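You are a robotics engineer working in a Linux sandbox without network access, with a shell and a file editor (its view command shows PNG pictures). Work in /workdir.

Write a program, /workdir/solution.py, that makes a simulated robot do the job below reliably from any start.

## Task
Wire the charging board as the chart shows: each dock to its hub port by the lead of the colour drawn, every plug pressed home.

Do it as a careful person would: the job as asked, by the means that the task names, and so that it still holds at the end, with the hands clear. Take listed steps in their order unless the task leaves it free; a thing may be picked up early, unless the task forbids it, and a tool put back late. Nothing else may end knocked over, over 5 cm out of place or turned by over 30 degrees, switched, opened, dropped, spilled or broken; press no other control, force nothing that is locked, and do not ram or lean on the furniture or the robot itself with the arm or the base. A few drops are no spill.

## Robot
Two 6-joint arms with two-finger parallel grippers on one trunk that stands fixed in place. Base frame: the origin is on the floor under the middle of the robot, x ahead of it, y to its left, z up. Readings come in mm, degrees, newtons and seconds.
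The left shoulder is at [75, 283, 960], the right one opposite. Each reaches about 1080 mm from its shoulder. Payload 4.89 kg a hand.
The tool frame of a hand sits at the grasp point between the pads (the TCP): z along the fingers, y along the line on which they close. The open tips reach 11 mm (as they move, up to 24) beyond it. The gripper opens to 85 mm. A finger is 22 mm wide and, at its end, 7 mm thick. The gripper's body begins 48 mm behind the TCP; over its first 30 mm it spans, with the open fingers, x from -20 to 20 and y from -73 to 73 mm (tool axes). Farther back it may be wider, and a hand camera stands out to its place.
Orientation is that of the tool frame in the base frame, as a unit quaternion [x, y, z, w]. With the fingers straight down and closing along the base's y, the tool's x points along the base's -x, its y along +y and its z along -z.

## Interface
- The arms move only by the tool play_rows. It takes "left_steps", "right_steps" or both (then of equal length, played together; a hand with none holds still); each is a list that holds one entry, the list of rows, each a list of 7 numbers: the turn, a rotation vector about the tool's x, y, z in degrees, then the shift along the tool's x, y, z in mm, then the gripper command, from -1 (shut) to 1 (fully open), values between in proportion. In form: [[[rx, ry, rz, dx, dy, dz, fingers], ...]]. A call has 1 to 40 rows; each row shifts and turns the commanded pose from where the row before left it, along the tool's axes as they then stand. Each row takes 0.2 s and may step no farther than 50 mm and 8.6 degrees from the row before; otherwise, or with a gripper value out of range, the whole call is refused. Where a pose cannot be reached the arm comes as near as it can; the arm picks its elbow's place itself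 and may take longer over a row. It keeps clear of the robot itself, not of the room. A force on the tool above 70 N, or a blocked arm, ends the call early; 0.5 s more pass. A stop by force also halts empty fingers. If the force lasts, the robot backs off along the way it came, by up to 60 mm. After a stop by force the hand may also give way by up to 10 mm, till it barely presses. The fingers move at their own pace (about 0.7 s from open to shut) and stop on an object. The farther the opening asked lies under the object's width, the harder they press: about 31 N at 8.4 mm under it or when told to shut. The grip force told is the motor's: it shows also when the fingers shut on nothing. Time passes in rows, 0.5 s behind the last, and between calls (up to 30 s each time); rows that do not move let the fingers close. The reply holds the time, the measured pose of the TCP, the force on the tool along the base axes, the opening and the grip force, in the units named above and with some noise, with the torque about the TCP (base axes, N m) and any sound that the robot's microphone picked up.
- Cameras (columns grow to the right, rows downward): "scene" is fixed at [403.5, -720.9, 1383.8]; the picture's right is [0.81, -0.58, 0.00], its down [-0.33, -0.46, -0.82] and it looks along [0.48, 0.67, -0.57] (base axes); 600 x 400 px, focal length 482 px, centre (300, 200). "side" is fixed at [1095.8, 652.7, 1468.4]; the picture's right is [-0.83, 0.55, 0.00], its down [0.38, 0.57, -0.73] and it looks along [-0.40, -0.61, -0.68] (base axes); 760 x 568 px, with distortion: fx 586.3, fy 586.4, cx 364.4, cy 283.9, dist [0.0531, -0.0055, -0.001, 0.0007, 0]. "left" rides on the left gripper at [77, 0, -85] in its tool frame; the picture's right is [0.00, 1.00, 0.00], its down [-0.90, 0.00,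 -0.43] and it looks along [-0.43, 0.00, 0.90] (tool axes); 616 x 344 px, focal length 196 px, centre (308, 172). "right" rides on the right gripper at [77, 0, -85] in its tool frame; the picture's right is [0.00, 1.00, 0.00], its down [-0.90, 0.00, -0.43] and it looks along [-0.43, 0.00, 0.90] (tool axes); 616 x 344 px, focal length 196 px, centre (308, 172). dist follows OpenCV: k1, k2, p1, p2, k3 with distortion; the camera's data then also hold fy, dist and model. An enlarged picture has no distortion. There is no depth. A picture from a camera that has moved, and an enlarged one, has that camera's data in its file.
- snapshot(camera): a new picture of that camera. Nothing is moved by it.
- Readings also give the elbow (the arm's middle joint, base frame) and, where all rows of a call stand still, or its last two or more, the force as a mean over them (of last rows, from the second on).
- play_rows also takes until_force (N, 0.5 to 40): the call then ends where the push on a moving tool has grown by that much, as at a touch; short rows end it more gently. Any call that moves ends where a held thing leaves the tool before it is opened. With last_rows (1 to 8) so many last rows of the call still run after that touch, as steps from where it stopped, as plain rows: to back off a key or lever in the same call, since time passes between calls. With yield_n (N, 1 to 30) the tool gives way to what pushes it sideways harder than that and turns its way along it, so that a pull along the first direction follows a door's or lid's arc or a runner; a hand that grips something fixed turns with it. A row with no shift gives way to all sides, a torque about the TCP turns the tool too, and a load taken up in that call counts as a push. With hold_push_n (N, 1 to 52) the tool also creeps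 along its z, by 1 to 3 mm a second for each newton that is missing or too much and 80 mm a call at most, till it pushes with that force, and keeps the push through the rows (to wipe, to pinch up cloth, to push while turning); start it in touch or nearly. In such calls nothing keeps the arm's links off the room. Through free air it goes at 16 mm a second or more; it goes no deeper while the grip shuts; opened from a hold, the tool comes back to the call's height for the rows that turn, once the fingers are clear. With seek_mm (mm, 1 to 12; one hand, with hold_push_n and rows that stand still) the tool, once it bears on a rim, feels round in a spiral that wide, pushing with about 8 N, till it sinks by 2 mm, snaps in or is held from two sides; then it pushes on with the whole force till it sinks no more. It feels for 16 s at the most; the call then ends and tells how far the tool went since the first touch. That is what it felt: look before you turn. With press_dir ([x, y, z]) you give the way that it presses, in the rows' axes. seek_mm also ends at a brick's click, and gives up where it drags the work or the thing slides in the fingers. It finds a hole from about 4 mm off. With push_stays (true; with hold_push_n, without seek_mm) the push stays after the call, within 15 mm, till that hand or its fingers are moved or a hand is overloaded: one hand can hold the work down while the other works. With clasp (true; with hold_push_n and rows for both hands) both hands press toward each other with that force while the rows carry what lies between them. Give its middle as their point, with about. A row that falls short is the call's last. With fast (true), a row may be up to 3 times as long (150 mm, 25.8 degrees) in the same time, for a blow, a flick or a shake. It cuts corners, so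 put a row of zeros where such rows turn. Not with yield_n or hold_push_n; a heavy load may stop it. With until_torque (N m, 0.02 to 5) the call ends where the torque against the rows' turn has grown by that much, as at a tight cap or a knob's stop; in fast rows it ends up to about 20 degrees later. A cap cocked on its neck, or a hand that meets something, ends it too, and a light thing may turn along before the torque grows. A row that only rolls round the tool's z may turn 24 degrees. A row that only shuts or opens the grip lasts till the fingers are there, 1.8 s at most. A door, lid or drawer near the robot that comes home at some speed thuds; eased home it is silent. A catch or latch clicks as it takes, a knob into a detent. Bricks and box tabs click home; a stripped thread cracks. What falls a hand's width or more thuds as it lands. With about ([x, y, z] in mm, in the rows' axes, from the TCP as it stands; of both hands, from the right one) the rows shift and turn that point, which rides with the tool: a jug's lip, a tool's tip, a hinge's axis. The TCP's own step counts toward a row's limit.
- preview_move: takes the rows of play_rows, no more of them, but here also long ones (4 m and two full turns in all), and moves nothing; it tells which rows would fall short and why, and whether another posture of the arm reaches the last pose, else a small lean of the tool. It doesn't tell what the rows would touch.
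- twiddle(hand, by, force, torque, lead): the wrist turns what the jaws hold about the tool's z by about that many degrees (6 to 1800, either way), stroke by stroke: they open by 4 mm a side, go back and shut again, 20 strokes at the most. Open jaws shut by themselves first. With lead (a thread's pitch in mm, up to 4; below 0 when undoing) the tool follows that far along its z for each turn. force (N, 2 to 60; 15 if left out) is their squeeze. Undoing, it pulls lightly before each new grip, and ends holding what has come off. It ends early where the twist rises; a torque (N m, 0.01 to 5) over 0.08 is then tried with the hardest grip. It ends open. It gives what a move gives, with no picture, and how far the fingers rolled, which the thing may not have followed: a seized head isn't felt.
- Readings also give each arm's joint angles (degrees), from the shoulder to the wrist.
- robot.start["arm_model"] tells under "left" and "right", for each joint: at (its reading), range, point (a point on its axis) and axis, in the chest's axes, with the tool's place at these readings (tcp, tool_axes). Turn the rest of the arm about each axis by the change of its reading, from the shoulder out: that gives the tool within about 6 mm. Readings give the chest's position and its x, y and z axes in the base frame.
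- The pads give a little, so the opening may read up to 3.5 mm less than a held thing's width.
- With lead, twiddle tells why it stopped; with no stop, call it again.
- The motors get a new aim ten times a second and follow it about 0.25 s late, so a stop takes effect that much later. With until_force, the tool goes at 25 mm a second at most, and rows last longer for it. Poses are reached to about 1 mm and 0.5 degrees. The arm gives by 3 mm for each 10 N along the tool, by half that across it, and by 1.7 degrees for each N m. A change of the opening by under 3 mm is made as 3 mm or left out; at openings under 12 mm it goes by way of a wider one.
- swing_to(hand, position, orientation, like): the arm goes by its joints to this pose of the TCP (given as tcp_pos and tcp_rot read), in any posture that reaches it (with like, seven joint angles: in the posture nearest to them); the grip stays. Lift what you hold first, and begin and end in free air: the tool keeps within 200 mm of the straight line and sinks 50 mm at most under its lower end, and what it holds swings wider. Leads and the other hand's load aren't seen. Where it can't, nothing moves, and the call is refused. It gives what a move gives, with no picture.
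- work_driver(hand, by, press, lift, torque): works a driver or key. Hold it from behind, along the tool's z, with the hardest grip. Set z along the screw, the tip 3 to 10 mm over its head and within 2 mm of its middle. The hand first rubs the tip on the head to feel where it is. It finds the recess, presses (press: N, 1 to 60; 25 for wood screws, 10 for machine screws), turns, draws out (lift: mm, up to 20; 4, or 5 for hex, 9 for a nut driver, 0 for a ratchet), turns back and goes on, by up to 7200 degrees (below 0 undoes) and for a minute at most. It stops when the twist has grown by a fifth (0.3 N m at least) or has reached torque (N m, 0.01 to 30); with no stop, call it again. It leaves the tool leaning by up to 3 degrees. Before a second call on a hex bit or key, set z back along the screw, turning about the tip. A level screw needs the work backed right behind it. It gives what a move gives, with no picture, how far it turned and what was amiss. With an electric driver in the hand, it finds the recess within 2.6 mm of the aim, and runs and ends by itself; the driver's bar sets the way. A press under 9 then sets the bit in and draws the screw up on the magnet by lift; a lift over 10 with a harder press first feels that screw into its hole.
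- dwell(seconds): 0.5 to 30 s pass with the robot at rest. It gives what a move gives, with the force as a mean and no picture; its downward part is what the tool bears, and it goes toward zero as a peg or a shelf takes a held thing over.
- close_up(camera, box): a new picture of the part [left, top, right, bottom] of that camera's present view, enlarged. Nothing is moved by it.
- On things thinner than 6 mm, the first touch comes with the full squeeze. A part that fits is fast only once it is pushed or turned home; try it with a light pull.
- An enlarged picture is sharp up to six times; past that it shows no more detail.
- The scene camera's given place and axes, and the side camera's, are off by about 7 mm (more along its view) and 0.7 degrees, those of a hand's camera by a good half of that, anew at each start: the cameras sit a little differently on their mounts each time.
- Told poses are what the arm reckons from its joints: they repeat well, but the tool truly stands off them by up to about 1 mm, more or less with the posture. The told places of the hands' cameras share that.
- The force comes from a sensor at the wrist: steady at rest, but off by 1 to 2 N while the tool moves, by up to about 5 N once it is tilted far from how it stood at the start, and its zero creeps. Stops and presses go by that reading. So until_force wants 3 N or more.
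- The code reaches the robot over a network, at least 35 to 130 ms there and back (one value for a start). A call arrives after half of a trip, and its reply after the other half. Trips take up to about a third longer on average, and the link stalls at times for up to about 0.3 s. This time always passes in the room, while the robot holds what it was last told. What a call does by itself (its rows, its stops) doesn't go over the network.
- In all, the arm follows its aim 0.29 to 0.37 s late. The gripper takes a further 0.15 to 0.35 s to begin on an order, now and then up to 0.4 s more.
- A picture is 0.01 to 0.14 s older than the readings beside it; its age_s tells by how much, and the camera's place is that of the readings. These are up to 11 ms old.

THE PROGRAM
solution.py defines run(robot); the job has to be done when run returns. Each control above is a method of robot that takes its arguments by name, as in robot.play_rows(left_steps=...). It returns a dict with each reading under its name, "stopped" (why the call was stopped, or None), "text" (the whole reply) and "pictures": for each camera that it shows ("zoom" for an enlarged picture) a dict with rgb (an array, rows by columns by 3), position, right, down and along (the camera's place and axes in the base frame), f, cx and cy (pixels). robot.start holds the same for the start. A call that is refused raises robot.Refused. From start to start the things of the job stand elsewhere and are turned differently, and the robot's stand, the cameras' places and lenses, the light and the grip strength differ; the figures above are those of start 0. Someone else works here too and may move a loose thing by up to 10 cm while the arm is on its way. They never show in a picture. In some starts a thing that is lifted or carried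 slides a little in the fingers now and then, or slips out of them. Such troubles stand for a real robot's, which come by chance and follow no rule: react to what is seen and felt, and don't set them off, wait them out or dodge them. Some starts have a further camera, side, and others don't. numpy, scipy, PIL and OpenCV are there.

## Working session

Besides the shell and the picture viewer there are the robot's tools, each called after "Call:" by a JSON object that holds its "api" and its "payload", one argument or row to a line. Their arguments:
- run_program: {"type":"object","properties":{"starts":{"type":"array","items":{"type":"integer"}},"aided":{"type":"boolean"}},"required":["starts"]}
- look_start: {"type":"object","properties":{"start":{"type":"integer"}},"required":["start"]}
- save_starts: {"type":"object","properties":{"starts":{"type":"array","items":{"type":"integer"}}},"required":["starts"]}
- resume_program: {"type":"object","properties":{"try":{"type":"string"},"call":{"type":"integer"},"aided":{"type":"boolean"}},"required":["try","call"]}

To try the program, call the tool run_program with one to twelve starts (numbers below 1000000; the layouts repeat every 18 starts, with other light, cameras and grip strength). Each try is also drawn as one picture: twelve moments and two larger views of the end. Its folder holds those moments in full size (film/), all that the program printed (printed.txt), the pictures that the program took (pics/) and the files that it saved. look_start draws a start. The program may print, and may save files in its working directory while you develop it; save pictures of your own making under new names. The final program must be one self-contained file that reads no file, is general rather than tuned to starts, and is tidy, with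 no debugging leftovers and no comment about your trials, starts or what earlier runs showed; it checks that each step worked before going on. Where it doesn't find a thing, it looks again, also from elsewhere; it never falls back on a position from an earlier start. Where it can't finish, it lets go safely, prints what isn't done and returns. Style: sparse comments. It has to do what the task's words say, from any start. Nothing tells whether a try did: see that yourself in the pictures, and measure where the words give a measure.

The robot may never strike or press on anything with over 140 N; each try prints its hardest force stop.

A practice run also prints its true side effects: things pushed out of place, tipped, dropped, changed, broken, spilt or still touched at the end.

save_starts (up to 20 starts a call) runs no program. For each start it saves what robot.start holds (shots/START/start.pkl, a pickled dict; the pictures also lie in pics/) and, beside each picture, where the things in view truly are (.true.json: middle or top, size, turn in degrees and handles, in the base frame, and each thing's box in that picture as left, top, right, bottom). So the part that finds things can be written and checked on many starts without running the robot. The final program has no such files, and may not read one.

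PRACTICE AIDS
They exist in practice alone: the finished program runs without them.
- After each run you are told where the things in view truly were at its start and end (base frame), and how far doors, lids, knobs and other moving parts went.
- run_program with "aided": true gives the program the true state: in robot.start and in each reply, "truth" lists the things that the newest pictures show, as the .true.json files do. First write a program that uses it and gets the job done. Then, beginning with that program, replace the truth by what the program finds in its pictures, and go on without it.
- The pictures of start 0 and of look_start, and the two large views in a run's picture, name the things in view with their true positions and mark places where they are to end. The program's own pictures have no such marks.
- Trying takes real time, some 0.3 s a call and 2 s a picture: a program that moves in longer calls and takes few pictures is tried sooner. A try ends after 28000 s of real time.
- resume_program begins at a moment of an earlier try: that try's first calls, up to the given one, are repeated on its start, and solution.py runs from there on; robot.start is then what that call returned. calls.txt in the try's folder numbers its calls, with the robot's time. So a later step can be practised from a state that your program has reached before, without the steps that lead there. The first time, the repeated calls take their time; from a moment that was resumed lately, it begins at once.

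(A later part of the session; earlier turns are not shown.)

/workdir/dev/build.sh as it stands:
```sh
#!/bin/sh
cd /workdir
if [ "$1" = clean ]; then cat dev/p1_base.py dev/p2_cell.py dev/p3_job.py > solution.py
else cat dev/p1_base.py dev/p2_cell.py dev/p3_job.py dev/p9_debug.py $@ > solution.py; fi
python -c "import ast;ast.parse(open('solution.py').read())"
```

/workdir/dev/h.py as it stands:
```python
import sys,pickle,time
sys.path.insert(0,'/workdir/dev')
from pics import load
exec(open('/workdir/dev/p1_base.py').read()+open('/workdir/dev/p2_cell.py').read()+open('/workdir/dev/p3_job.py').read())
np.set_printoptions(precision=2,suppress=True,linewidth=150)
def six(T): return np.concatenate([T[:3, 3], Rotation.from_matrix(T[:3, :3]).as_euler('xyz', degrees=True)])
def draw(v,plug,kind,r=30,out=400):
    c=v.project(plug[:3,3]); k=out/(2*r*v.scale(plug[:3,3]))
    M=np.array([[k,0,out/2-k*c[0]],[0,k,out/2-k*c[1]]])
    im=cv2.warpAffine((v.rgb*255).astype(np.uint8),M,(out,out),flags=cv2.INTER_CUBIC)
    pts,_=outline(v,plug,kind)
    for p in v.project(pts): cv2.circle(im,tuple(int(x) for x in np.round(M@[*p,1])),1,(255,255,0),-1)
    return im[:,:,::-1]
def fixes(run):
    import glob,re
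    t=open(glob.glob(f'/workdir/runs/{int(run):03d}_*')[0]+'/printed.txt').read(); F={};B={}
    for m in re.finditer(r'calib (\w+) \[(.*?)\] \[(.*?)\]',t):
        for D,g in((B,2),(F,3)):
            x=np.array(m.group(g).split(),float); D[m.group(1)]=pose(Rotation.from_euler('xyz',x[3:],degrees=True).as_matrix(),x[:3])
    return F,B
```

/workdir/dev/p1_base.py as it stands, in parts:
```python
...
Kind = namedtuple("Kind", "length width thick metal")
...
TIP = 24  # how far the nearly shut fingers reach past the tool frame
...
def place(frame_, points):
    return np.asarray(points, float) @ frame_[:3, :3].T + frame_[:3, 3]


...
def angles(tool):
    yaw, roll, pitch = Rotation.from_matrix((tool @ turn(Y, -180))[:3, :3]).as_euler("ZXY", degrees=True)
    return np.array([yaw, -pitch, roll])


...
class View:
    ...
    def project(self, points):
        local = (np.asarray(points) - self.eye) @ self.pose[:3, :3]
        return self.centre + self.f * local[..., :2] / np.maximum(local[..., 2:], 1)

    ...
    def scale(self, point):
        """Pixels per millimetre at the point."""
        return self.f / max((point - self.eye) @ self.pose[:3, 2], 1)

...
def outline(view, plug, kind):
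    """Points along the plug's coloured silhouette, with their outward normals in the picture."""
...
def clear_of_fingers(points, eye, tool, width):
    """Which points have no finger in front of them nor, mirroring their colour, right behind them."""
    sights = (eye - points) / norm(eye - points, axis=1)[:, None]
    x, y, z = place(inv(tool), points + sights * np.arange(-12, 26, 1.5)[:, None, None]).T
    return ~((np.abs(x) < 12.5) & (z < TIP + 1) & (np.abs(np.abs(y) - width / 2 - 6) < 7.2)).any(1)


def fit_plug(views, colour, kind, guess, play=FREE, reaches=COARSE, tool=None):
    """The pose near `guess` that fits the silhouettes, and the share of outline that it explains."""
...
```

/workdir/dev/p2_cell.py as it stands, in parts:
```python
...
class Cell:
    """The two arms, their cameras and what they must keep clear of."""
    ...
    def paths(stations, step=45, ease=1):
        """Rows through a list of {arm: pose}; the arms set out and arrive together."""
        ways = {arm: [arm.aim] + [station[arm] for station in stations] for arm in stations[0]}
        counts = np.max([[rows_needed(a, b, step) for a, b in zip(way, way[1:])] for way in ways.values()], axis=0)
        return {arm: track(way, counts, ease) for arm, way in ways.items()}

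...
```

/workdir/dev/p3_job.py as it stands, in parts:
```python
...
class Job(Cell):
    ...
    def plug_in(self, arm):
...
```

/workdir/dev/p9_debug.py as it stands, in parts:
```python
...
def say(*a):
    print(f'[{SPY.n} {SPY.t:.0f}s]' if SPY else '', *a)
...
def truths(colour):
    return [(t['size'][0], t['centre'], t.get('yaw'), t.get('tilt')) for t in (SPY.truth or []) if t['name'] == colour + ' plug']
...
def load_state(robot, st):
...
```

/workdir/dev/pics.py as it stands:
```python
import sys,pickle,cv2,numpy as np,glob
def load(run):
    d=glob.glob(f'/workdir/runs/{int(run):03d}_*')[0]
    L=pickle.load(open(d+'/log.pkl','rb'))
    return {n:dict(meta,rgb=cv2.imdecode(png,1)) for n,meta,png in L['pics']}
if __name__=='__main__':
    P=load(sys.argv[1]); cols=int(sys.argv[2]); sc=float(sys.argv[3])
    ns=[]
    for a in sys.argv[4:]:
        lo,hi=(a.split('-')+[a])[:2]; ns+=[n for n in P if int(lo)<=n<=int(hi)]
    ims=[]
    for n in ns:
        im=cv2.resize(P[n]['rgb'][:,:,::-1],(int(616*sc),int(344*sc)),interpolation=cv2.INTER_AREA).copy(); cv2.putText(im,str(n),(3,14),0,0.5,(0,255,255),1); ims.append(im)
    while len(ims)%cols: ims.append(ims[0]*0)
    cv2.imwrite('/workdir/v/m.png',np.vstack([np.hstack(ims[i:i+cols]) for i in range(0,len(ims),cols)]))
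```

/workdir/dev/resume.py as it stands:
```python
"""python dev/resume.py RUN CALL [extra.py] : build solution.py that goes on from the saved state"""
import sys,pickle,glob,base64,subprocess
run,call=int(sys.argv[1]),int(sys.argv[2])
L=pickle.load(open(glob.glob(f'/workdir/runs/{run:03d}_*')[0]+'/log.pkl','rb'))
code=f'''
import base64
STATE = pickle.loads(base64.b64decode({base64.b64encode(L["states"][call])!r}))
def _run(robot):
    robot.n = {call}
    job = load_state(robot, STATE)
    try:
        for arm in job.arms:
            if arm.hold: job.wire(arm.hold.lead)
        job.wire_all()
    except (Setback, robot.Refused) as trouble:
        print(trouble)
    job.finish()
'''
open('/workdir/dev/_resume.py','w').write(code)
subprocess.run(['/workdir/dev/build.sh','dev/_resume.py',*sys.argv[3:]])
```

```bash
cd /workdir && grep -n "==\|setback\|fit 2\|push\|heard\|socket" runs/015_start0/printed.txt | cut -c1-200 | sed 's/np.float64//g' | awk -F: '{ $1=""; print }' | grep -v "push 4" | head -230
```

```text
 [22 53s] == pick_up  red
 [33 69s] == take_hanging right red
 [43 86s] == plug_in left red
 [46 94s]   socket [101. 160.   0.] off [0.56 0.08 0.  ] score 0.99
 [47 94s]   socket [101. 160.   0.] off [-0.04  0.26  0.  ] score 0.98
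 [47 94s]   fit 2 red 13 moved [-0.15 -0.25  1.04  0.   -0.86 -0.09] score 0.91 [862.96 149.95 816.86] tilt 0.8 [(17.0, [804.0, 46.0, 894.0], 150.0, 11), (13.0, [863.0, 150.0, 818.0], -89.0, 1)]
 [50 98s]   push 11 True nudge [-0.28 -0.47  0.  ] tool [855.6 149.6 816.5] err [-1.03 -0.84  0.  ] F [1.0, -1.0, 1.0] tip [-0.4  -0.52 -3.51]
 [51 100s]    ~ heard  snap
 [51 100s]   push 22 True nudge 0 tool [855.9 149.9 812.3] err [-0.73 -0.54  0.  ] F [0.1, -0.8, 1.4] tip [ 0.06 -0.07 -7.68]
 [53 103s] == plug_in right red
 [56 108s]   socket [ 0. 42.  0.] off [0.49 0.07 0.  ] score 0.95
 [57 108s]   socket [ 0. 42.  0.] off [-0.2  -0.02  0.  ] score 0.96
 [57 108s]   fit 2 red 17 moved [ 0.  0.  0.  0.  0. -0.] score 0.00 [764.59  33.67 820.23] tilt 0.1 [(17.0, [764.0, 33.0, 820.0], 90.0, 3), (13.0, [865.0, 150.0, 796.0], -89.0, 0)]
 [60 112s]   push 11 True nudge [-0.29  0.1  -0.  ] tool [746.1  31.7 817.2] err [0.68 0.95 0.  ] F [0.6, -0.7, 1.2] tip [ 0.9  -0.24 -4.69]
 [61 114s]    ~ heard  snap
 [61 114s]   push 22 True nudge 0 tool [746.3  32.2 813.1] err [0.88 1.45 0.  ] F [0.8, -1.1, 2.1] tip [ 0.96  0.17 -8.87]
 [63 116s] == pick_up  purple
 [74 135s] == take_hanging left purple
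 [84 152s] == plug_in right purple
 [87 161s]   socket [ 101. -160.    0.] off [1.18 0.51 0.  ] score 0.95
 [88 161s]   socket [ 101. -160.    0.] off [-0.24 -0.14  0.  ] score 0.96
 [88 161s]   fit 2 purple 13 moved [ 0.49 -0.23  0.56 -0.01 -0.59  0.02] score 0.93 [ 865.6  -168.29  816.03] tilt 0.3 [(17.0, [802.0, -67.0, 894.0], 31.0, 14), (13.0, [865.0, -168.0, 817.0], -90.0,
 [91 165s]   push 11 True nudge [-0.66 -0.15  0.  ] tool [ 862.2 -170.1  816.9] err [1.47 1.88 0.  ] F [0.1, -1.2, 1.7] tip [ 0.65  0.04 -3.82]
 [92 166s]    ~ heard  snap
 [92 166s]   push 22 True nudge 0 tool [ 862.4 -170.4  813.3] err [1.67 1.58 0.  ] F [-0.2, -2.0, 1.8] tip [ 0.85 -0.03 -7.42]
 [94 169s] == plug_in left purple
 [97 174s]   socket [  0. -42.   0.] off [0.11 0.03 0.  ] score 0.95
 [98 174s]   socket [  0. -42.   0.] off [-0.26 -0.34  0.  ] score 0.84
 [98 174s]   fit 2 purple 17 moved [ 0.  0.  0. -0.  0. -0.] score 0.00 [762.23 -52.4  817.92] tilt 0.1 [(17.0, [764.0, -53.0, 817.0], 90.0, 1), (13.0, [865.0, -170.0, 796.0], -90.0, 0)]
 [101 178s]   push 11 True nudge [-0.31 -0.14  0.  ] tool [746.3 -52.7 817.6] err [-0.69 -1.11  0.  ] F [0.8, 0.1, -0.4] tip [-0.36 -0.4  -3.49]
 [102 180s]    ~ heard  snap
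 [102 180s]   push 22 True nudge 0 tool [746.3 -52.5 812.6] err [-0.69 -0.91  0.  ] F [1.6, 0.6, 1.9] tip [-0.12 -0.34 -8.38]
 [104 183s] == pick_up  green
 [115 200s] == take_hanging left green
 [125 218s] == plug_in right green
 [128 226s]   socket [101.  80.   0.] off [1.09 0.18 0.  ] score 0.96
 [129 226s]   socket [101.  80.   0.] off [-0.11 -0.4   0.  ] score 0.95
 [129 226s]   fit 2 green 11 moved [ 0.29 -0.16 -0.25 -0.01  1.    0.08] score 0.64 [867.13  70.95 817.82] tilt 1.3 [(17.0, [803.0, 173.0, 893.0], 30.0, 13), (11.0, [866.0, 71.0, 818.0], -90.0, 0)]
 [132 230s]   push 11 True nudge [-0.04  0.    0.  ] tool [859.8  70.1 816.6] err [2.  0.5 0. ] F [-0.7, -1.1, 1.4] tip [ 0.85  0.17 -5.07]
 [133 232s]    ~ heard  snap
 [133 232s]   push 22 True nudge 0 tool [860.   70.  812.2] err [2.2 0.4 0. ] F [0.3, -2.1, 1.4] tip [ 1.2   0.16 -9.44]
 [135 235s] == plug_in left green
 [138 240s]   socket [ 0. 84.  0.] off [0.24 0.08 0.  ] score 0.95
 [139 240s]   socket [ 0. 84.  0.] off [-0.58 -0.31  0.  ] score 0.83
 [139 240s]   fit 2 green 17 moved [-0. -0.  0. -0.  0. -0.] score 0.00 [762.78  73.53 817.17] tilt 0.5 [(17.0, [762.0, 73.0, 817.0], 90.0, 2), (11.0, [865.0, 70.0, 796.0], -91.0, 0)]
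 [142 244s]   push 11 True nudge [ 0.01 -0.07  0.  ] tool [745.3  73.9 817.9] err [-0.27 -0.65  0.  ] F [1.6, -0.9, 1.5] tip [ 0.58  0.08 -4.03]
 [143 246s]    ~ heard  snap
 [143 246s]   push 22 True nudge 0 tool [745.3  73.5 812.7] err [-0.27 -1.05  0.  ] F [0.9, 0.1, 3.8] tip [ 1.07 -0.39 -8.99]
 [145 248s] == pick_up  blue
 [156 267s] == take_hanging right blue
 [166 285s] == plug_in left blue
 [169 293s]   socket [101.   0.   0.] off [0.39 0.11 0.  ] score 0.96
 [170 293s]   socket [101.   0.   0.] off [-0.03  0.45  0.  ] score 0.96
 [170 293s]   fit 2 blue 13 moved [-0.07 -0.54 -0.14 -0.    0.62  0.31] score 0.58 [864.77 -10.87 815.92] tilt 0.8 [(17.0, [804.0, -115.0, 892.0], 149.0, 11), (13.0, [866.0, -11.0, 817.0], -90.0, 0
 [173 296s]   push 11 True nudge [0.21 0.21 0.  ] tool [858.6 -10.6 816.6] err [ 0.09 -1.32  0.  ] F [1.4, -0.8, 1.2] tip [ 0.2   0.03 -3.32]
 [174 298s]    ~ heard  snap
 [174 298s]   push 22 True nudge 0 tool [858.5 -10.8 812.7] err [-0.01 -1.52  0.  ] F [2.1, -0.6, 1.9] tip [ 0.33 -0.1  -7.19]
 [176 301s] == plug_in right blue
 [177 305s]    ~ heard  pop
 [179 306s]   socket [  0. -84.   0.] off [0.64 0.17 0.  ] score 0.94
 [180 306s]   socket [  0. -84.   0.] off [-0.05  0.44  0.  ] score 0.96
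 [180 306s]   fit 2 blue 17 moved [ 0. -0.  0.  0.  0.  0.] score 0.00 [764.91 -94.16 818.55] tilt 0.5 [(17.0, [765.0, -94.0, 819.0], 90.0, 4), (13.0, [744.0, -59.0, 788.0], -108.0, 90)]
 [183 310s]   push 11 True nudge [0.59 0.17 0.  ] tool [746.  -93.6 817.8] err [0.37 0.2  0.  ] F [-0.9, -0.9, 0.2] tip [ 0.6   0.34 -4.22]
 [184 312s]    ~ heard  snap
 [184 312s]   push 22 True nudge 0 tool [746.  -94.1 812.6] err [ 0.37 -0.3   0.  ] F [0.1, -0.7, 2.4] tip [ 0.84 -0.41 -9.3 ]
 [186 315s] == pick_up  orange
 [197 336s] == take_hanging left orange
 [207 353s] == plug_in right orange
 [210 361s]   socket [101. -80.   0.] off [0.94 0.27 0.  ] score 0.33
 [211 361s]   socket [101. -80.   0.] off [-0.03 -0.46  0.  ] score 0.97
 [211 361s]   fit 2 orange 10 moved [ 0.27 -0.36 -0.1  -0.    0.49  0.2 ] score 0.36 [866.43 -90.5  819.06] tilt 1.0 [(17.0, [804.0, 14.0, 893.0], 30.0, 12), (11.0, [865.0, -91.0, 819.0], -89.0, 1)
 [214 365s]   push 11 True nudge [ 0.04  0.23 -0.  ] tool [857.7 -89.9 817.5] err [ 0.86 -1.16  0.  ] F [-0.8, -1.2, 1.6] tip [ 0.45 -0.23 -4.21]
 [215 367s]    ~ heard  snap
 [215 367s]   push 22 True nudge 0 tool [858.3 -90.1 812.8] err [ 1.46 -1.36  0.  ] F [0.0, -0.8, 2.4] tip [ 0.81 -0.27 -8.96]
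 [217 370s] == plug_in left orange
 [220 375s]   socket [0. 0. 0.] off [ 0.24 -0.01  0.  ] score 0.95
 [221 375s]   socket [0. 0. 0.] off [-0.17 -0.53  0.  ] score 0.83
 [221 375s]   fit 2 orange 17 moved [-0. -0.  0. -0.  0. -0.] score 0.00 [763.33 -10.6  818.67] tilt 0.2 [(17.0, [763.0, -10.0, 818.0], 90.0, 2), (11.0, [865.0, -90.0, 796.0], -90.0, 1)]
 [224 379s]   push 11 True nudge [ 0.22 -0.29  0.  ] tool [745.2 -10.7 818.6] err [ 0.57 -0.16  0.  ] F [2.0, 0.1, -1.0] tip [-0.03 -0.28 -3.88]
 [225 381s]    ~ heard  snap
 [225 381s]   push 22 True nudge 0 tool [745.3 -10.4 813.3] err [0.67 0.14 0.  ] F [1.6, 0.1, 1.3] tip [ 0.48 -0.13 -8.99]
 [227 384s] == inspect
 [241 402s] == press_again  blue
 [243 405s] !! setback the blue plug is not in its socket
 the blue plug is not in its socket
 [243 405s] == unplug  blue
 [249 412s]    ~ heard  pop
 [250 412s] == take_hanging right blue
 [260 430s] == let_hang left blue
 [263 436s] == take_hanging right blue
 [273 451s] == plug_in left blue
 [276 459s]   socket [101.   0.   0.] off [0.38 0.42 0.  ] score 0.87
 [277 459s]   socket [101.   0.   0.] off [0.28 0.94 0.  ] score 0.98
 [277 459s]   fit 2 blue 13 moved [ 0.21 -0.29  0.28  0.    0.    0.18] score 0.33 [864.88  -8.93 815.05] tilt 0.2 [(17.0, [800.0, -125.0, 889.0], 150.0, 12), (13.0, [864.0, -9.0, 816.0], 89.0, 1)]
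 [280 463s]   push 11 True nudge [0.06 0.12 0.  ] tool [856.8 -10.4 815.4] err [1.49 0.42 0.  ] F [1.8, 0.3, 1.2] tip [ 1.18 -0.43 -4.33]
 [281 465s]    ~ heard  snap
 [281 465s]   push 22 True nudge 0 tool [856.7 -10.4 812. ] err [1.39 0.42 0.  ] F [1.5, 0.7, 4.8] tip [ 1.31 -0.13 -7.67]
 [283 468s] == plug_in right blue
 [284 472s]    ~ heard  pop
 [286 473s]   socket [  0. -84.   0.] off [1.01 0.08 0.  ] score 0.94
 [287 473s]   socket [  0. -84.   0.] off [0.04 0.18 0.  ] score 0.94
 [287 473s]   fit 2 blue 17 moved [ 0.15  0.1  -0.03  0.    0.45 -0.15] score 0.82 [765.61 -95.59 818.43] tilt 0.5 [(17.0, [766.0, -96.0, 818.0], 90.0, 3), (13.0, [811.0, -57.0, 765.0], -39.0, 52)]
 [290 477s]   push 11 True nudge [ 0.04 -0.16  0.  ] tool [758.3 -93.7 817.6] err [ 1.65 -1.82  0.  ] F [-1.0, -0.7, 1.3] tip [ 1.14 -0.1  -4.67]
 [291 479s]    ~ heard  snap
 [291 479s]   push 22 True nudge 0 tool [758.2 -93.8 813.2] err [ 1.55 -1.92  0.  ] F [-0.6, -0.9, 3.0] tip [ 0.72 -0.26 -9.13]
 [293 482s] == inspect
 [307 500s] == press_again  blue
 [309 504s] !! setback the blue plug is not in its socket
 the blue plug is not in its socket
 [309 504s] == unplug  blue
 [315 510s]    ~ heard  pop
 [316 510s] == take_hanging right blue
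 [323 528s] !! setback the blue plug is not where it was
 [323 528s] == take_hanging right blue
 [333 543s] == plug_in left blue
 [336 551s]   socket [101.   0.   0.] off [0.37 0.01 0.  ] score 0.97
 [337 551s]   socket [101.   0.   0.] off [-0.04  0.13  0.  ] score 0.98
 [337 551s]   fit 2 blue 13 moved [-0.66 -0.39 -0.87 -0.    0.71  0.21] score 0.24 [865.29  -8.07 816.52] tilt 0.8 [(17.0, [800.0, -126.0, 889.0], 150.0, 12), (13.0, [864.0, -8.0, 816.0], 91.0, 1)]
 [338 552s] !! setback the blue plug needs a new grip
 [338 552s] == let_hang left blue
 [341 562s] == take_hanging right blue
 [351 578s] == plug_in left blue
 [354 586s]   socket [101.   0.   0.] off [0.77 0.18 0.  ] score 0.96
 [355 586s]   socket [101.   0.   0.] off [0.23 0.67 0.  ] score 0.97
 [355 586s]   fit 2 blue 13 moved [ 0.12 -0.16 -0.29 -0.    0.36  0.1 ] score 0.32 [864.71  -7.83 815.9 ] tilt 0.4 [(17.0, [801.0, -125.0, 889.0], 150.0, 10), (13.0, [866.0, -8.0, 816.0], 91.0, 1)]
 [358 589s]   push 11 True nudge [ 0.41  0.37 -0.  ] tool [855.5  -9.8 820.2] err [-1.17  1.68  0.  ] F [0.6, -0.7, 1.4] tip [-0.69  0.11  0.13]
 [359 591s]    ~ heard  snap
 [359 591s]   push 22 True nudge 0 tool [855.5 -10.4 813.5] err [-1.17  1.08  0.  ] F [0.2, -2.7, 2.1] tip [-0.69 -0.57 -6.57]
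 [361 594s] == plug_in right blue
 [362 598s]    ~ heard  pop
 [364 599s]   socket [  0. -84.   0.] off [1.15 0.35 0.  ] score 0.94
 [365 599s]   socket [  0. -84.   0.] off [-0.02  0.18  0.  ] score 0.95
 [365 599s]   fit 2 blue 17 moved [ 0.75 -0.07 -0.18  0.   -1.48 -0.04] score 0.85 [766.19 -95.77 818.26] tilt 1.6 [(17.0, [767.0, -96.0, 818.0], 90.0, 8), (13.0, [824.0, -40.0, 764.0], 3.0, 67)]
 [368 602s]   push 11 True nudge [-0.15 -0.54 -0.  ] tool [757.9 -93.7 820. ] err [0. 0. 0.] F [0.0, -0.8, 2.3] tip [ 1.21 -0.03 -3.62]
 [369 604s]    ~ heard  snap
 [369 604s]   push 22 True nudge 0 tool [757.4 -93.8 814.9] err [-0.5 -0.1  0. ] F [0.2, -0.4, 2.2] tip [ 0.64 -0.05 -8.74]
 [371 607s] == inspect
 [385 626s] == press_again  blue
 [387 629s] !! setback the blue plug is not in its socket
 the blue plug is not in its socket
 [387 629s] == unplug  blue
 [393 636s]    ~ heard  pop
 [394 636s] == take_hanging right blue
 [404 655s] == plug_in left blue
 [407 663s]   socket [101.   0.   0.] off [0.73 0.19 0.  ] score 0.98
 [408 663s]   socket [101.   0.   0.] off [0.54 0.21 0.  ] score 0.55
 [408 663s]   fit 2 blue 13 moved [-0.59 -0.28  1.32 -0.01 -2.46  0.17] score 0.34 [863.35  -6.07 816.52] tilt 2.4 [(17.0, [800.0, -122.0, 890.0], 150.0, 12), (13.0, [865.0, -6.0, 817.0], 90.0, 2)]
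 [411 666s]   push 11 True nudge [ 0.36 -0.15  0.  ] tool [853.7 -10.  821.4] err [0. 0. 0.] F [-1.3, -0.4, 1.7] tip [-0.19 -0.01  1.04]
 [412 668s]    ~ heard  snap
 [412 668s]   push 22 True nudge 0 tool [853.8 -10.4 813.3] err [ 0.1 -0.4  0. ] F [0.5, -0.4, 1.5] tip [-0.02 -0.49 -7.04]
 [414 671s] == plug_in right blue
 [417 676s]   socket [  0. -84.   0.] off [0.75 0.1  0.  ] score 0.95
 [418 676s]   socket [  0. -84.   0.] off [-0.29  0.65  0.  ] score 0.96
 [418 676s]   fit 2 blue 17 moved [ 0.23 -0.23 -0.5  -0.    0.68  0.02] score 0.81 [764.58 -94.04 819.75] tilt 0.6 [(17.0, [765.0, -94.0, 820.0], 90.0, 4), (13.0, [865.0, -10.0, 796.0], 90.0, 0)]
 [421 680s]   push 11 True nudge [ 0.13  0.13 -0.  ] tool [755.6 -93.7 818.6] err [0.22 0.19 0.  ] F [-0.5, -0.3, 0.4] tip [ 0.73  0.41 -4.61]
 [422 682s]    ~ heard  snap
 [422 682s]   push 22 True nudge 0 tool [755.6 -94.1 814.3] err [ 0.22 -0.21  0.  ] F [-0.2, 0.0, 2.0] tip [ 0.63  0.26 -8.93]
 [424 685s] == inspect
```

```bash
cd /workdir && python dev/pics.py 15 4 0.55 46 47 56 57 169 170 179 180 210 211 220 221 336 337 407 408; ls runs/015_start0/film
```

```text
00_0s.png
01_30s.png
02_55s.png
03_100s.png
04_131s.png
05_169s.png
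06_218s.png
07_273s.png
08_345s.png
09_458s.png
10_569s.png
11_698s.png
```

View /workdir/v/m.png

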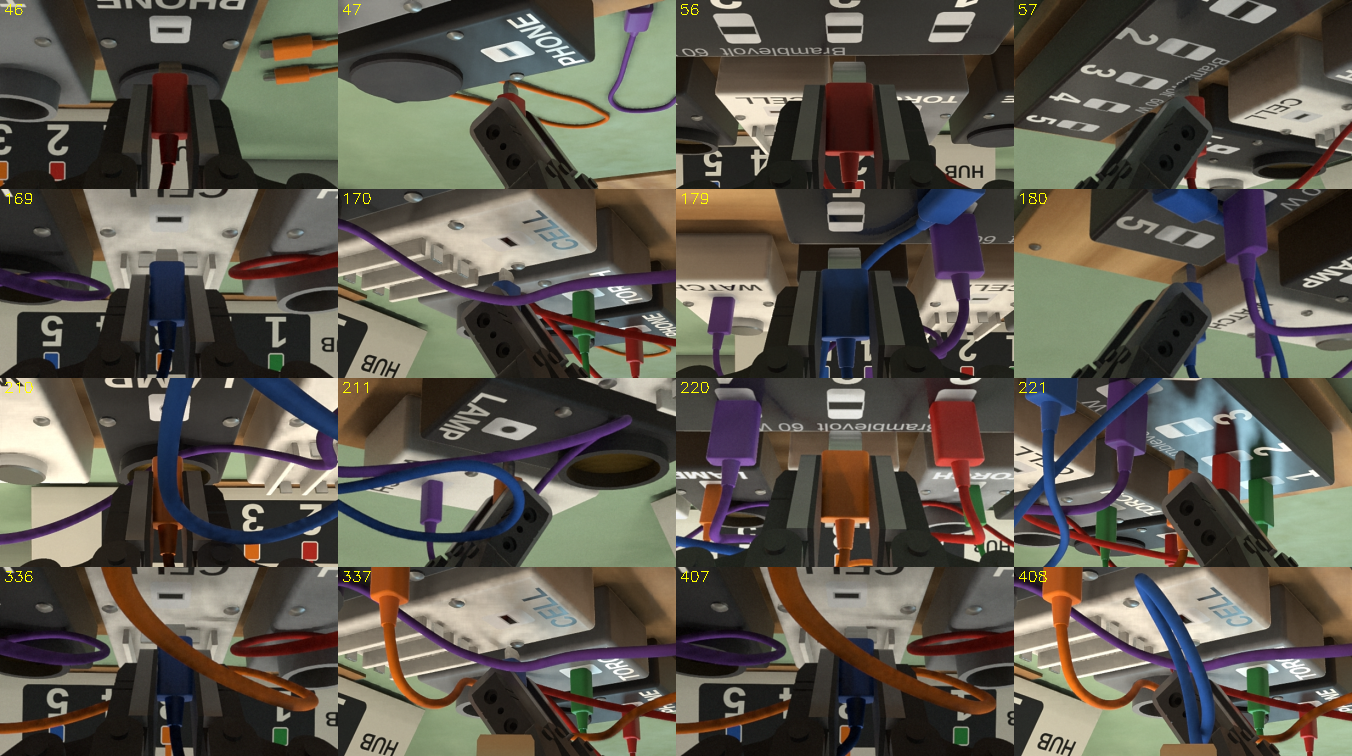

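```bash
cd /workdir && cat > dev/x3.py <<'E'
def _run(robot):
    job = load_state(robot, STATE)
    play = Cell.play
    def slow(s, paths, **k):
        n = min(map(len, paths.values()))
        for i in range(0, n, 2):
            play(s, {a: p[i:i+2] for a, p in paths.items()}, **k)
            robot.close_up(camera='side', box=[230, 150, 560, 400])
            say(i, [(a.name, place(inv(s.board), a.tool[:3, 3]), angles(a.tool)) for a in s.arms], truths('blue'))
        raise RuntimeError
    Cell.play = slow
    job.plug_in(job.arms[0])
E
python dev/resume.py 15 176 dev/x3.py
```

```text
(no output)
```

Call:
{"api": "resume_program", "payload": {
  "try": "015_start0",
  "call": 176,
  "aided": true
}}

```text
start 0: the program ran to its end; ended at 305 s after 8 calls; force stops 0; side effects: cb blue lead a is still touched; cb blue lead is still touched; picture: runs/016_start0/film.png
truly, at the start (base frame, mm): red lead middle [642.0, -300.0, 742.0]; red plug middle [667.0, -205.0, 744.0], turned -27.0 degrees; red plug middle [704.0, -225.0, 744.0], turned -27.0 degrees; green lead middle [716.0, 262.0, 742.0]; green plug middle [666.0, 178.0, 744.0], turned 162.0 degrees; green plug middle [706.0, 165.0, 745.0], turned 162.0 degrees; blue lead middle [949.0, -366.0, 742.0]; blue plug middle [918.0, -273.0, 744.0], turned 6.0 degrees; blue plug middle [960.0, -270.0, 744.0], turned 6.0 degrees; orange lead middle [941.0, 329.0, 742.0]; orange plug middle [948.0, 231.0, 744.0], turned -163.0 degrees; orange plug middle [989.0, 243.0, 745.0], turned -163.0 degrees; purple lead middle [851.0, 318.0, 742.0]; purple plug middle [791.0, 241.0, 744.0], turned 155.0 degrees; purple plug middle [829.0, 224.0, 744.0], turned 155.0 degrees
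truly, at the end (base frame, mm): red lead middle [852.0, 62.0, 814.0]; red plug middle [765.0, 32.0, 796.0], turned 90.0 degrees; red plug middle [865.0, 150.0, 796.0], turned -89.0 degrees; green lead middle [836.0, 102.0, 870.0]; green plug middle [764.0, 74.0, 796.0], turned 90.0 degrees; green plug middle [865.0, 70.0, 796.0], turned -91.0 degrees; blue lead middle [785.0, -65.0, 919.0]; blue plug middle [796.0, -109.0, 920.0], turned 134.0 degrees; blue plug middle [732.0, -38.0, 798.0], turned -121.0 degrees; orange lead middle [941.0, 329.0, 742.0]; orange plug middle [948.0, 231.0, 744.0], turned -163.0 degrees; orange plug middle [989.0, 243.0, 745.0], turned -163.0 degrees; purple lead middle [855.0, -82.0, 816.0]; purple plug middle [765.0, -52.0, 796.0], turned 90.0 degrees; purple plug middle [865.0, -170.0, 796.0], turned -90.0 degrees
[0 301s] == plug_in right blue
[2 302s] 0 [('right', array([  29.26, -123.89,  128.81]), array([59.72, 49.82, -0.41])), ('left', array([ 45.67,  -1.39, 116.81]), array([ 0.2 , 33.94,  0.66]))] [(17.0, [803.0, -115.0, 900.0], 149.0, 11), (13.0, [864.0, -10.0, 796.0], -90.0, 2)]
[4 304s] 2 [('right', array([  25.36, -121.09,  141.31]), array([55.09, 49.  , -0.39])), ('left', array([ 36.67,   1.01, 135.51]), array([-4.51, 35.13,  0.95]))] [(17.0, [801.0, -113.0, 913.0], 145.0, 10), (13.0, [864.0, -10.0, 796.0], -90.0, 2)]
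[5 305s]    ~ heard: pop
[6 305s] 4 [('right', array([  14.86, -110.39,  152.61]), array([45.41, 46.68, -0.8 ])), ('left', array([ 19.17,   7.61, 141.21]), array([-13.12,  36.7 ,   2.42]))] [(17.0, [794.0, -107.0, 922.0], 135.0, 8), (13.0, [828.0, -17.0, 827.0], -59.0, 55)]
Traceback (most recent call last):
  File "solution.py", line 1358, in run
    _run(SPY)
    ~~~~^^^^^
  File "solution.py", line 1389, in _run
    job.plug_in(job.arms[0])
    ~~~~~~~~~~~^^^^^^^^^^^^^
  File "solution.py", line 1282, in w
    r = f(*a, **k)
  File "solution.py", line 1085, in plug_in
    self.approach(arm, end, hover @ inv(hold.grip))
    ~~~~~~~~~~~~~^^^^^^^^^^^^^^^^^^^^^^^^^^^^^^^^^^
  File "solution.py", line 1067, in approach
    return self.travel({arm: goal, other: tool})
           ~~~~~~~~~~~^^^^^^^^^^^^^^^^^^^^^^^^^^
  File "solution.py", line 612, in travel
    if self.play(paths):
       ~~~~~~~~~^^^^^^^
  File "solution.py", line 1384, in slow
    play(s, {a: p[i:i+2] for a, p in paths.items()}, **k)
    ~~~~^^^^^^^^^^^^^^^^^^^^^^^^^^^^^^^^^^^^^^^^^^^^^^^^^
  File "solution.py", line 559, in play
    reply = self.robot.play_rows(**steps, **options)
  File "solution.py", line 1258, in call
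    reply = getattr(s.r, name)(**kw)
Refused: row 1 steps farther than a row can; nothing moved
[7 305s] END pics 4 cpu 0
```

```bash
cd /workdir && python dev/pics.py 16 2 1.1 1-10
```

```text
(no output)
```

View /workdir/v/m.png

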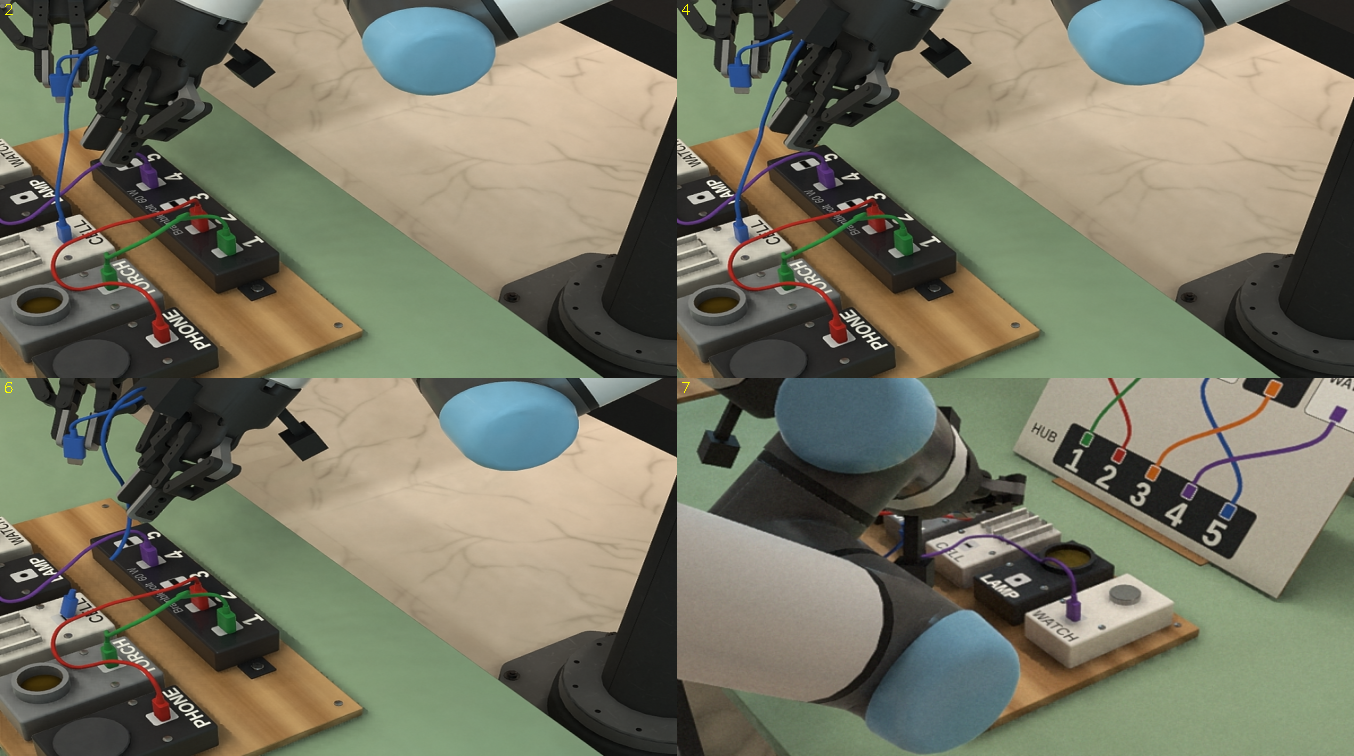

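```bash
cd /workdir && python - <<'E'
p='dev/p1_base.py'; s=open(p).read()
s=s.replace('''    x, y, z = place(inv(tool), points + sights * np.arange(-12, 26, 1.5)[:, None, None]).T
    return ~((np.abs(x) < 12.5) & (z < TIP + 1) & (np.abs(np.abs(y) - width / 2 - 6) < 7.2)).any(1)
''','''    x, y, z = place(inv(tool), points + sights * np.arange(-4, 30, 1.0)[:, None, None]).T
    out = np.abs(y) - width / 2
    return ~((np.abs(x) < 11.7) & (z < TIP + 0.5) & (out > -1.2) & (out < np.minimum(7.5 + TIP - z, 13))).any(1)
''')
open(p,'w').write(s)
E
cat >> dev/h.py <<'E'
def logged(run):
    import glob
    L=pickle.load(open(glob.glob(f'/workdir/runs/{int(run):03d}_*')[0]+'/log.pkl','rb')); P=load(run)
    for f in L['fits']:
        vs=[]
        for n,T in f['views']:
            v=View(P[n]); v.pose=T; v.n=n; vs.append(v)
        f['views']=vs; f['kind']=Kind(*f['kind'])
    return L['fits']
def draw2(v,plug,kind,tool=None,r=26,out=260,text=''):
    c=v.project(plug[:3,3]); k=out/(2*r*v.scale(plug[:3,3]))
    M=np.array([[k,0,out/2-k*c[0]],[0,k,out/2-k*c[1]]])
    im=cv2.warpAffine((v.rgb**0.7*255).astype(np.uint8),M,(out,out),flags=cv2.INTER_CUBIC)
    pts,_=outline(v,plug,kind)
    keep=clear_of_fingers(pts,v.eye,tool,kind.width) if tool is not None and len(pts) else np.ones(len(pts),bool)
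    for p,g in zip(v.project(pts),keep): cv2.circle(im,tuple(int(x) for x in np.round(M@[*p,1])),1 if g else 0,(255,255,0) if g else (0,255,255),-1)
    cv2.putText(im,text,(2,12),0,0.42,(255,255,255),1)
    return im[:,:,::-1]
def sheet(ims,cols,name='/workdir/v/m.png'):
    ims=list(ims)
    while len(ims)%cols: ims.append(ims[0]*0)
    cv2.imwrite(name,np.vstack([np.hstack(ims[i:i+cols]) for i in range(0,len(ims),cols)]))
E
cat > dev/t13.py <<'E'
exec(open('dev/h.py').read())
ims=[]
for f in [f for f in logged(sys.argv[1]) if len(f['views'])==2][:12]:
    P,sc=fit_plug(f['views'],f['colour'],f['kind'],f['guess'],f['play'],f['reaches'],f['tool'])
    print(f['n'],f['colour'],six(inv(f['guess'])@P),round(sc,2),'tilt %.1f'%np.degrees(np.arccos(-P[2,0])))
    ims+=[draw2(v,P,f['kind'],f['tool'],out=220,text=f'{v.n} {sc:.2f}') for v in f['views']]
sheet(ims,6)
E
python dev/t13.py 15
```

```text
47 red [-0.24 -0.27  1.32  0.01 -0.56 -0.15] 0.95 tilt 0.6
57 red [-0.29  0.14  0.16 -0.01 -1.52 -0.02] 0.89 tilt 1.5
88 purple [ 0.53 -0.24  0.5  -0.01 -1.04  0.02] 0.91 tilt 0.7
98 purple [ 1.22 -0.23 -0.76  0.    0.98  0.15] 0.92 tilt 1.1
129 green [ 0.33 -0.16 -0.35 -0.01  1.35  0.09] 0.65 tilt 1.6
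139 green [-0.03 -0.02  1.48 -0.   -0.2  -0.02] 0.79 tilt 0.6
170 blue [-0.04 -0.53 -0.11  0.    0.82  0.34] 0.61 tilt 1.0
180 blue [-0.68 -0.08  0.46 -0.02 -2.33  0.16] 0.76 tilt 2.1
211 orange [ 0.28 -0.37 -0.15 -0.    0.39  0.19] 0.39 tilt 0.9
221 orange [ 1.46 -0.25  1.04  0.   -0.84  0.13] 0.76 tilt 0.8
277 blue [-0.27 -0.29  0.73  0.   -0.69  0.15] 0.4 tilt 0.5
287 blue [ 0.15  0.09 -0.01  0.    0.51 -0.17] 0.8 tilt 0.6
```

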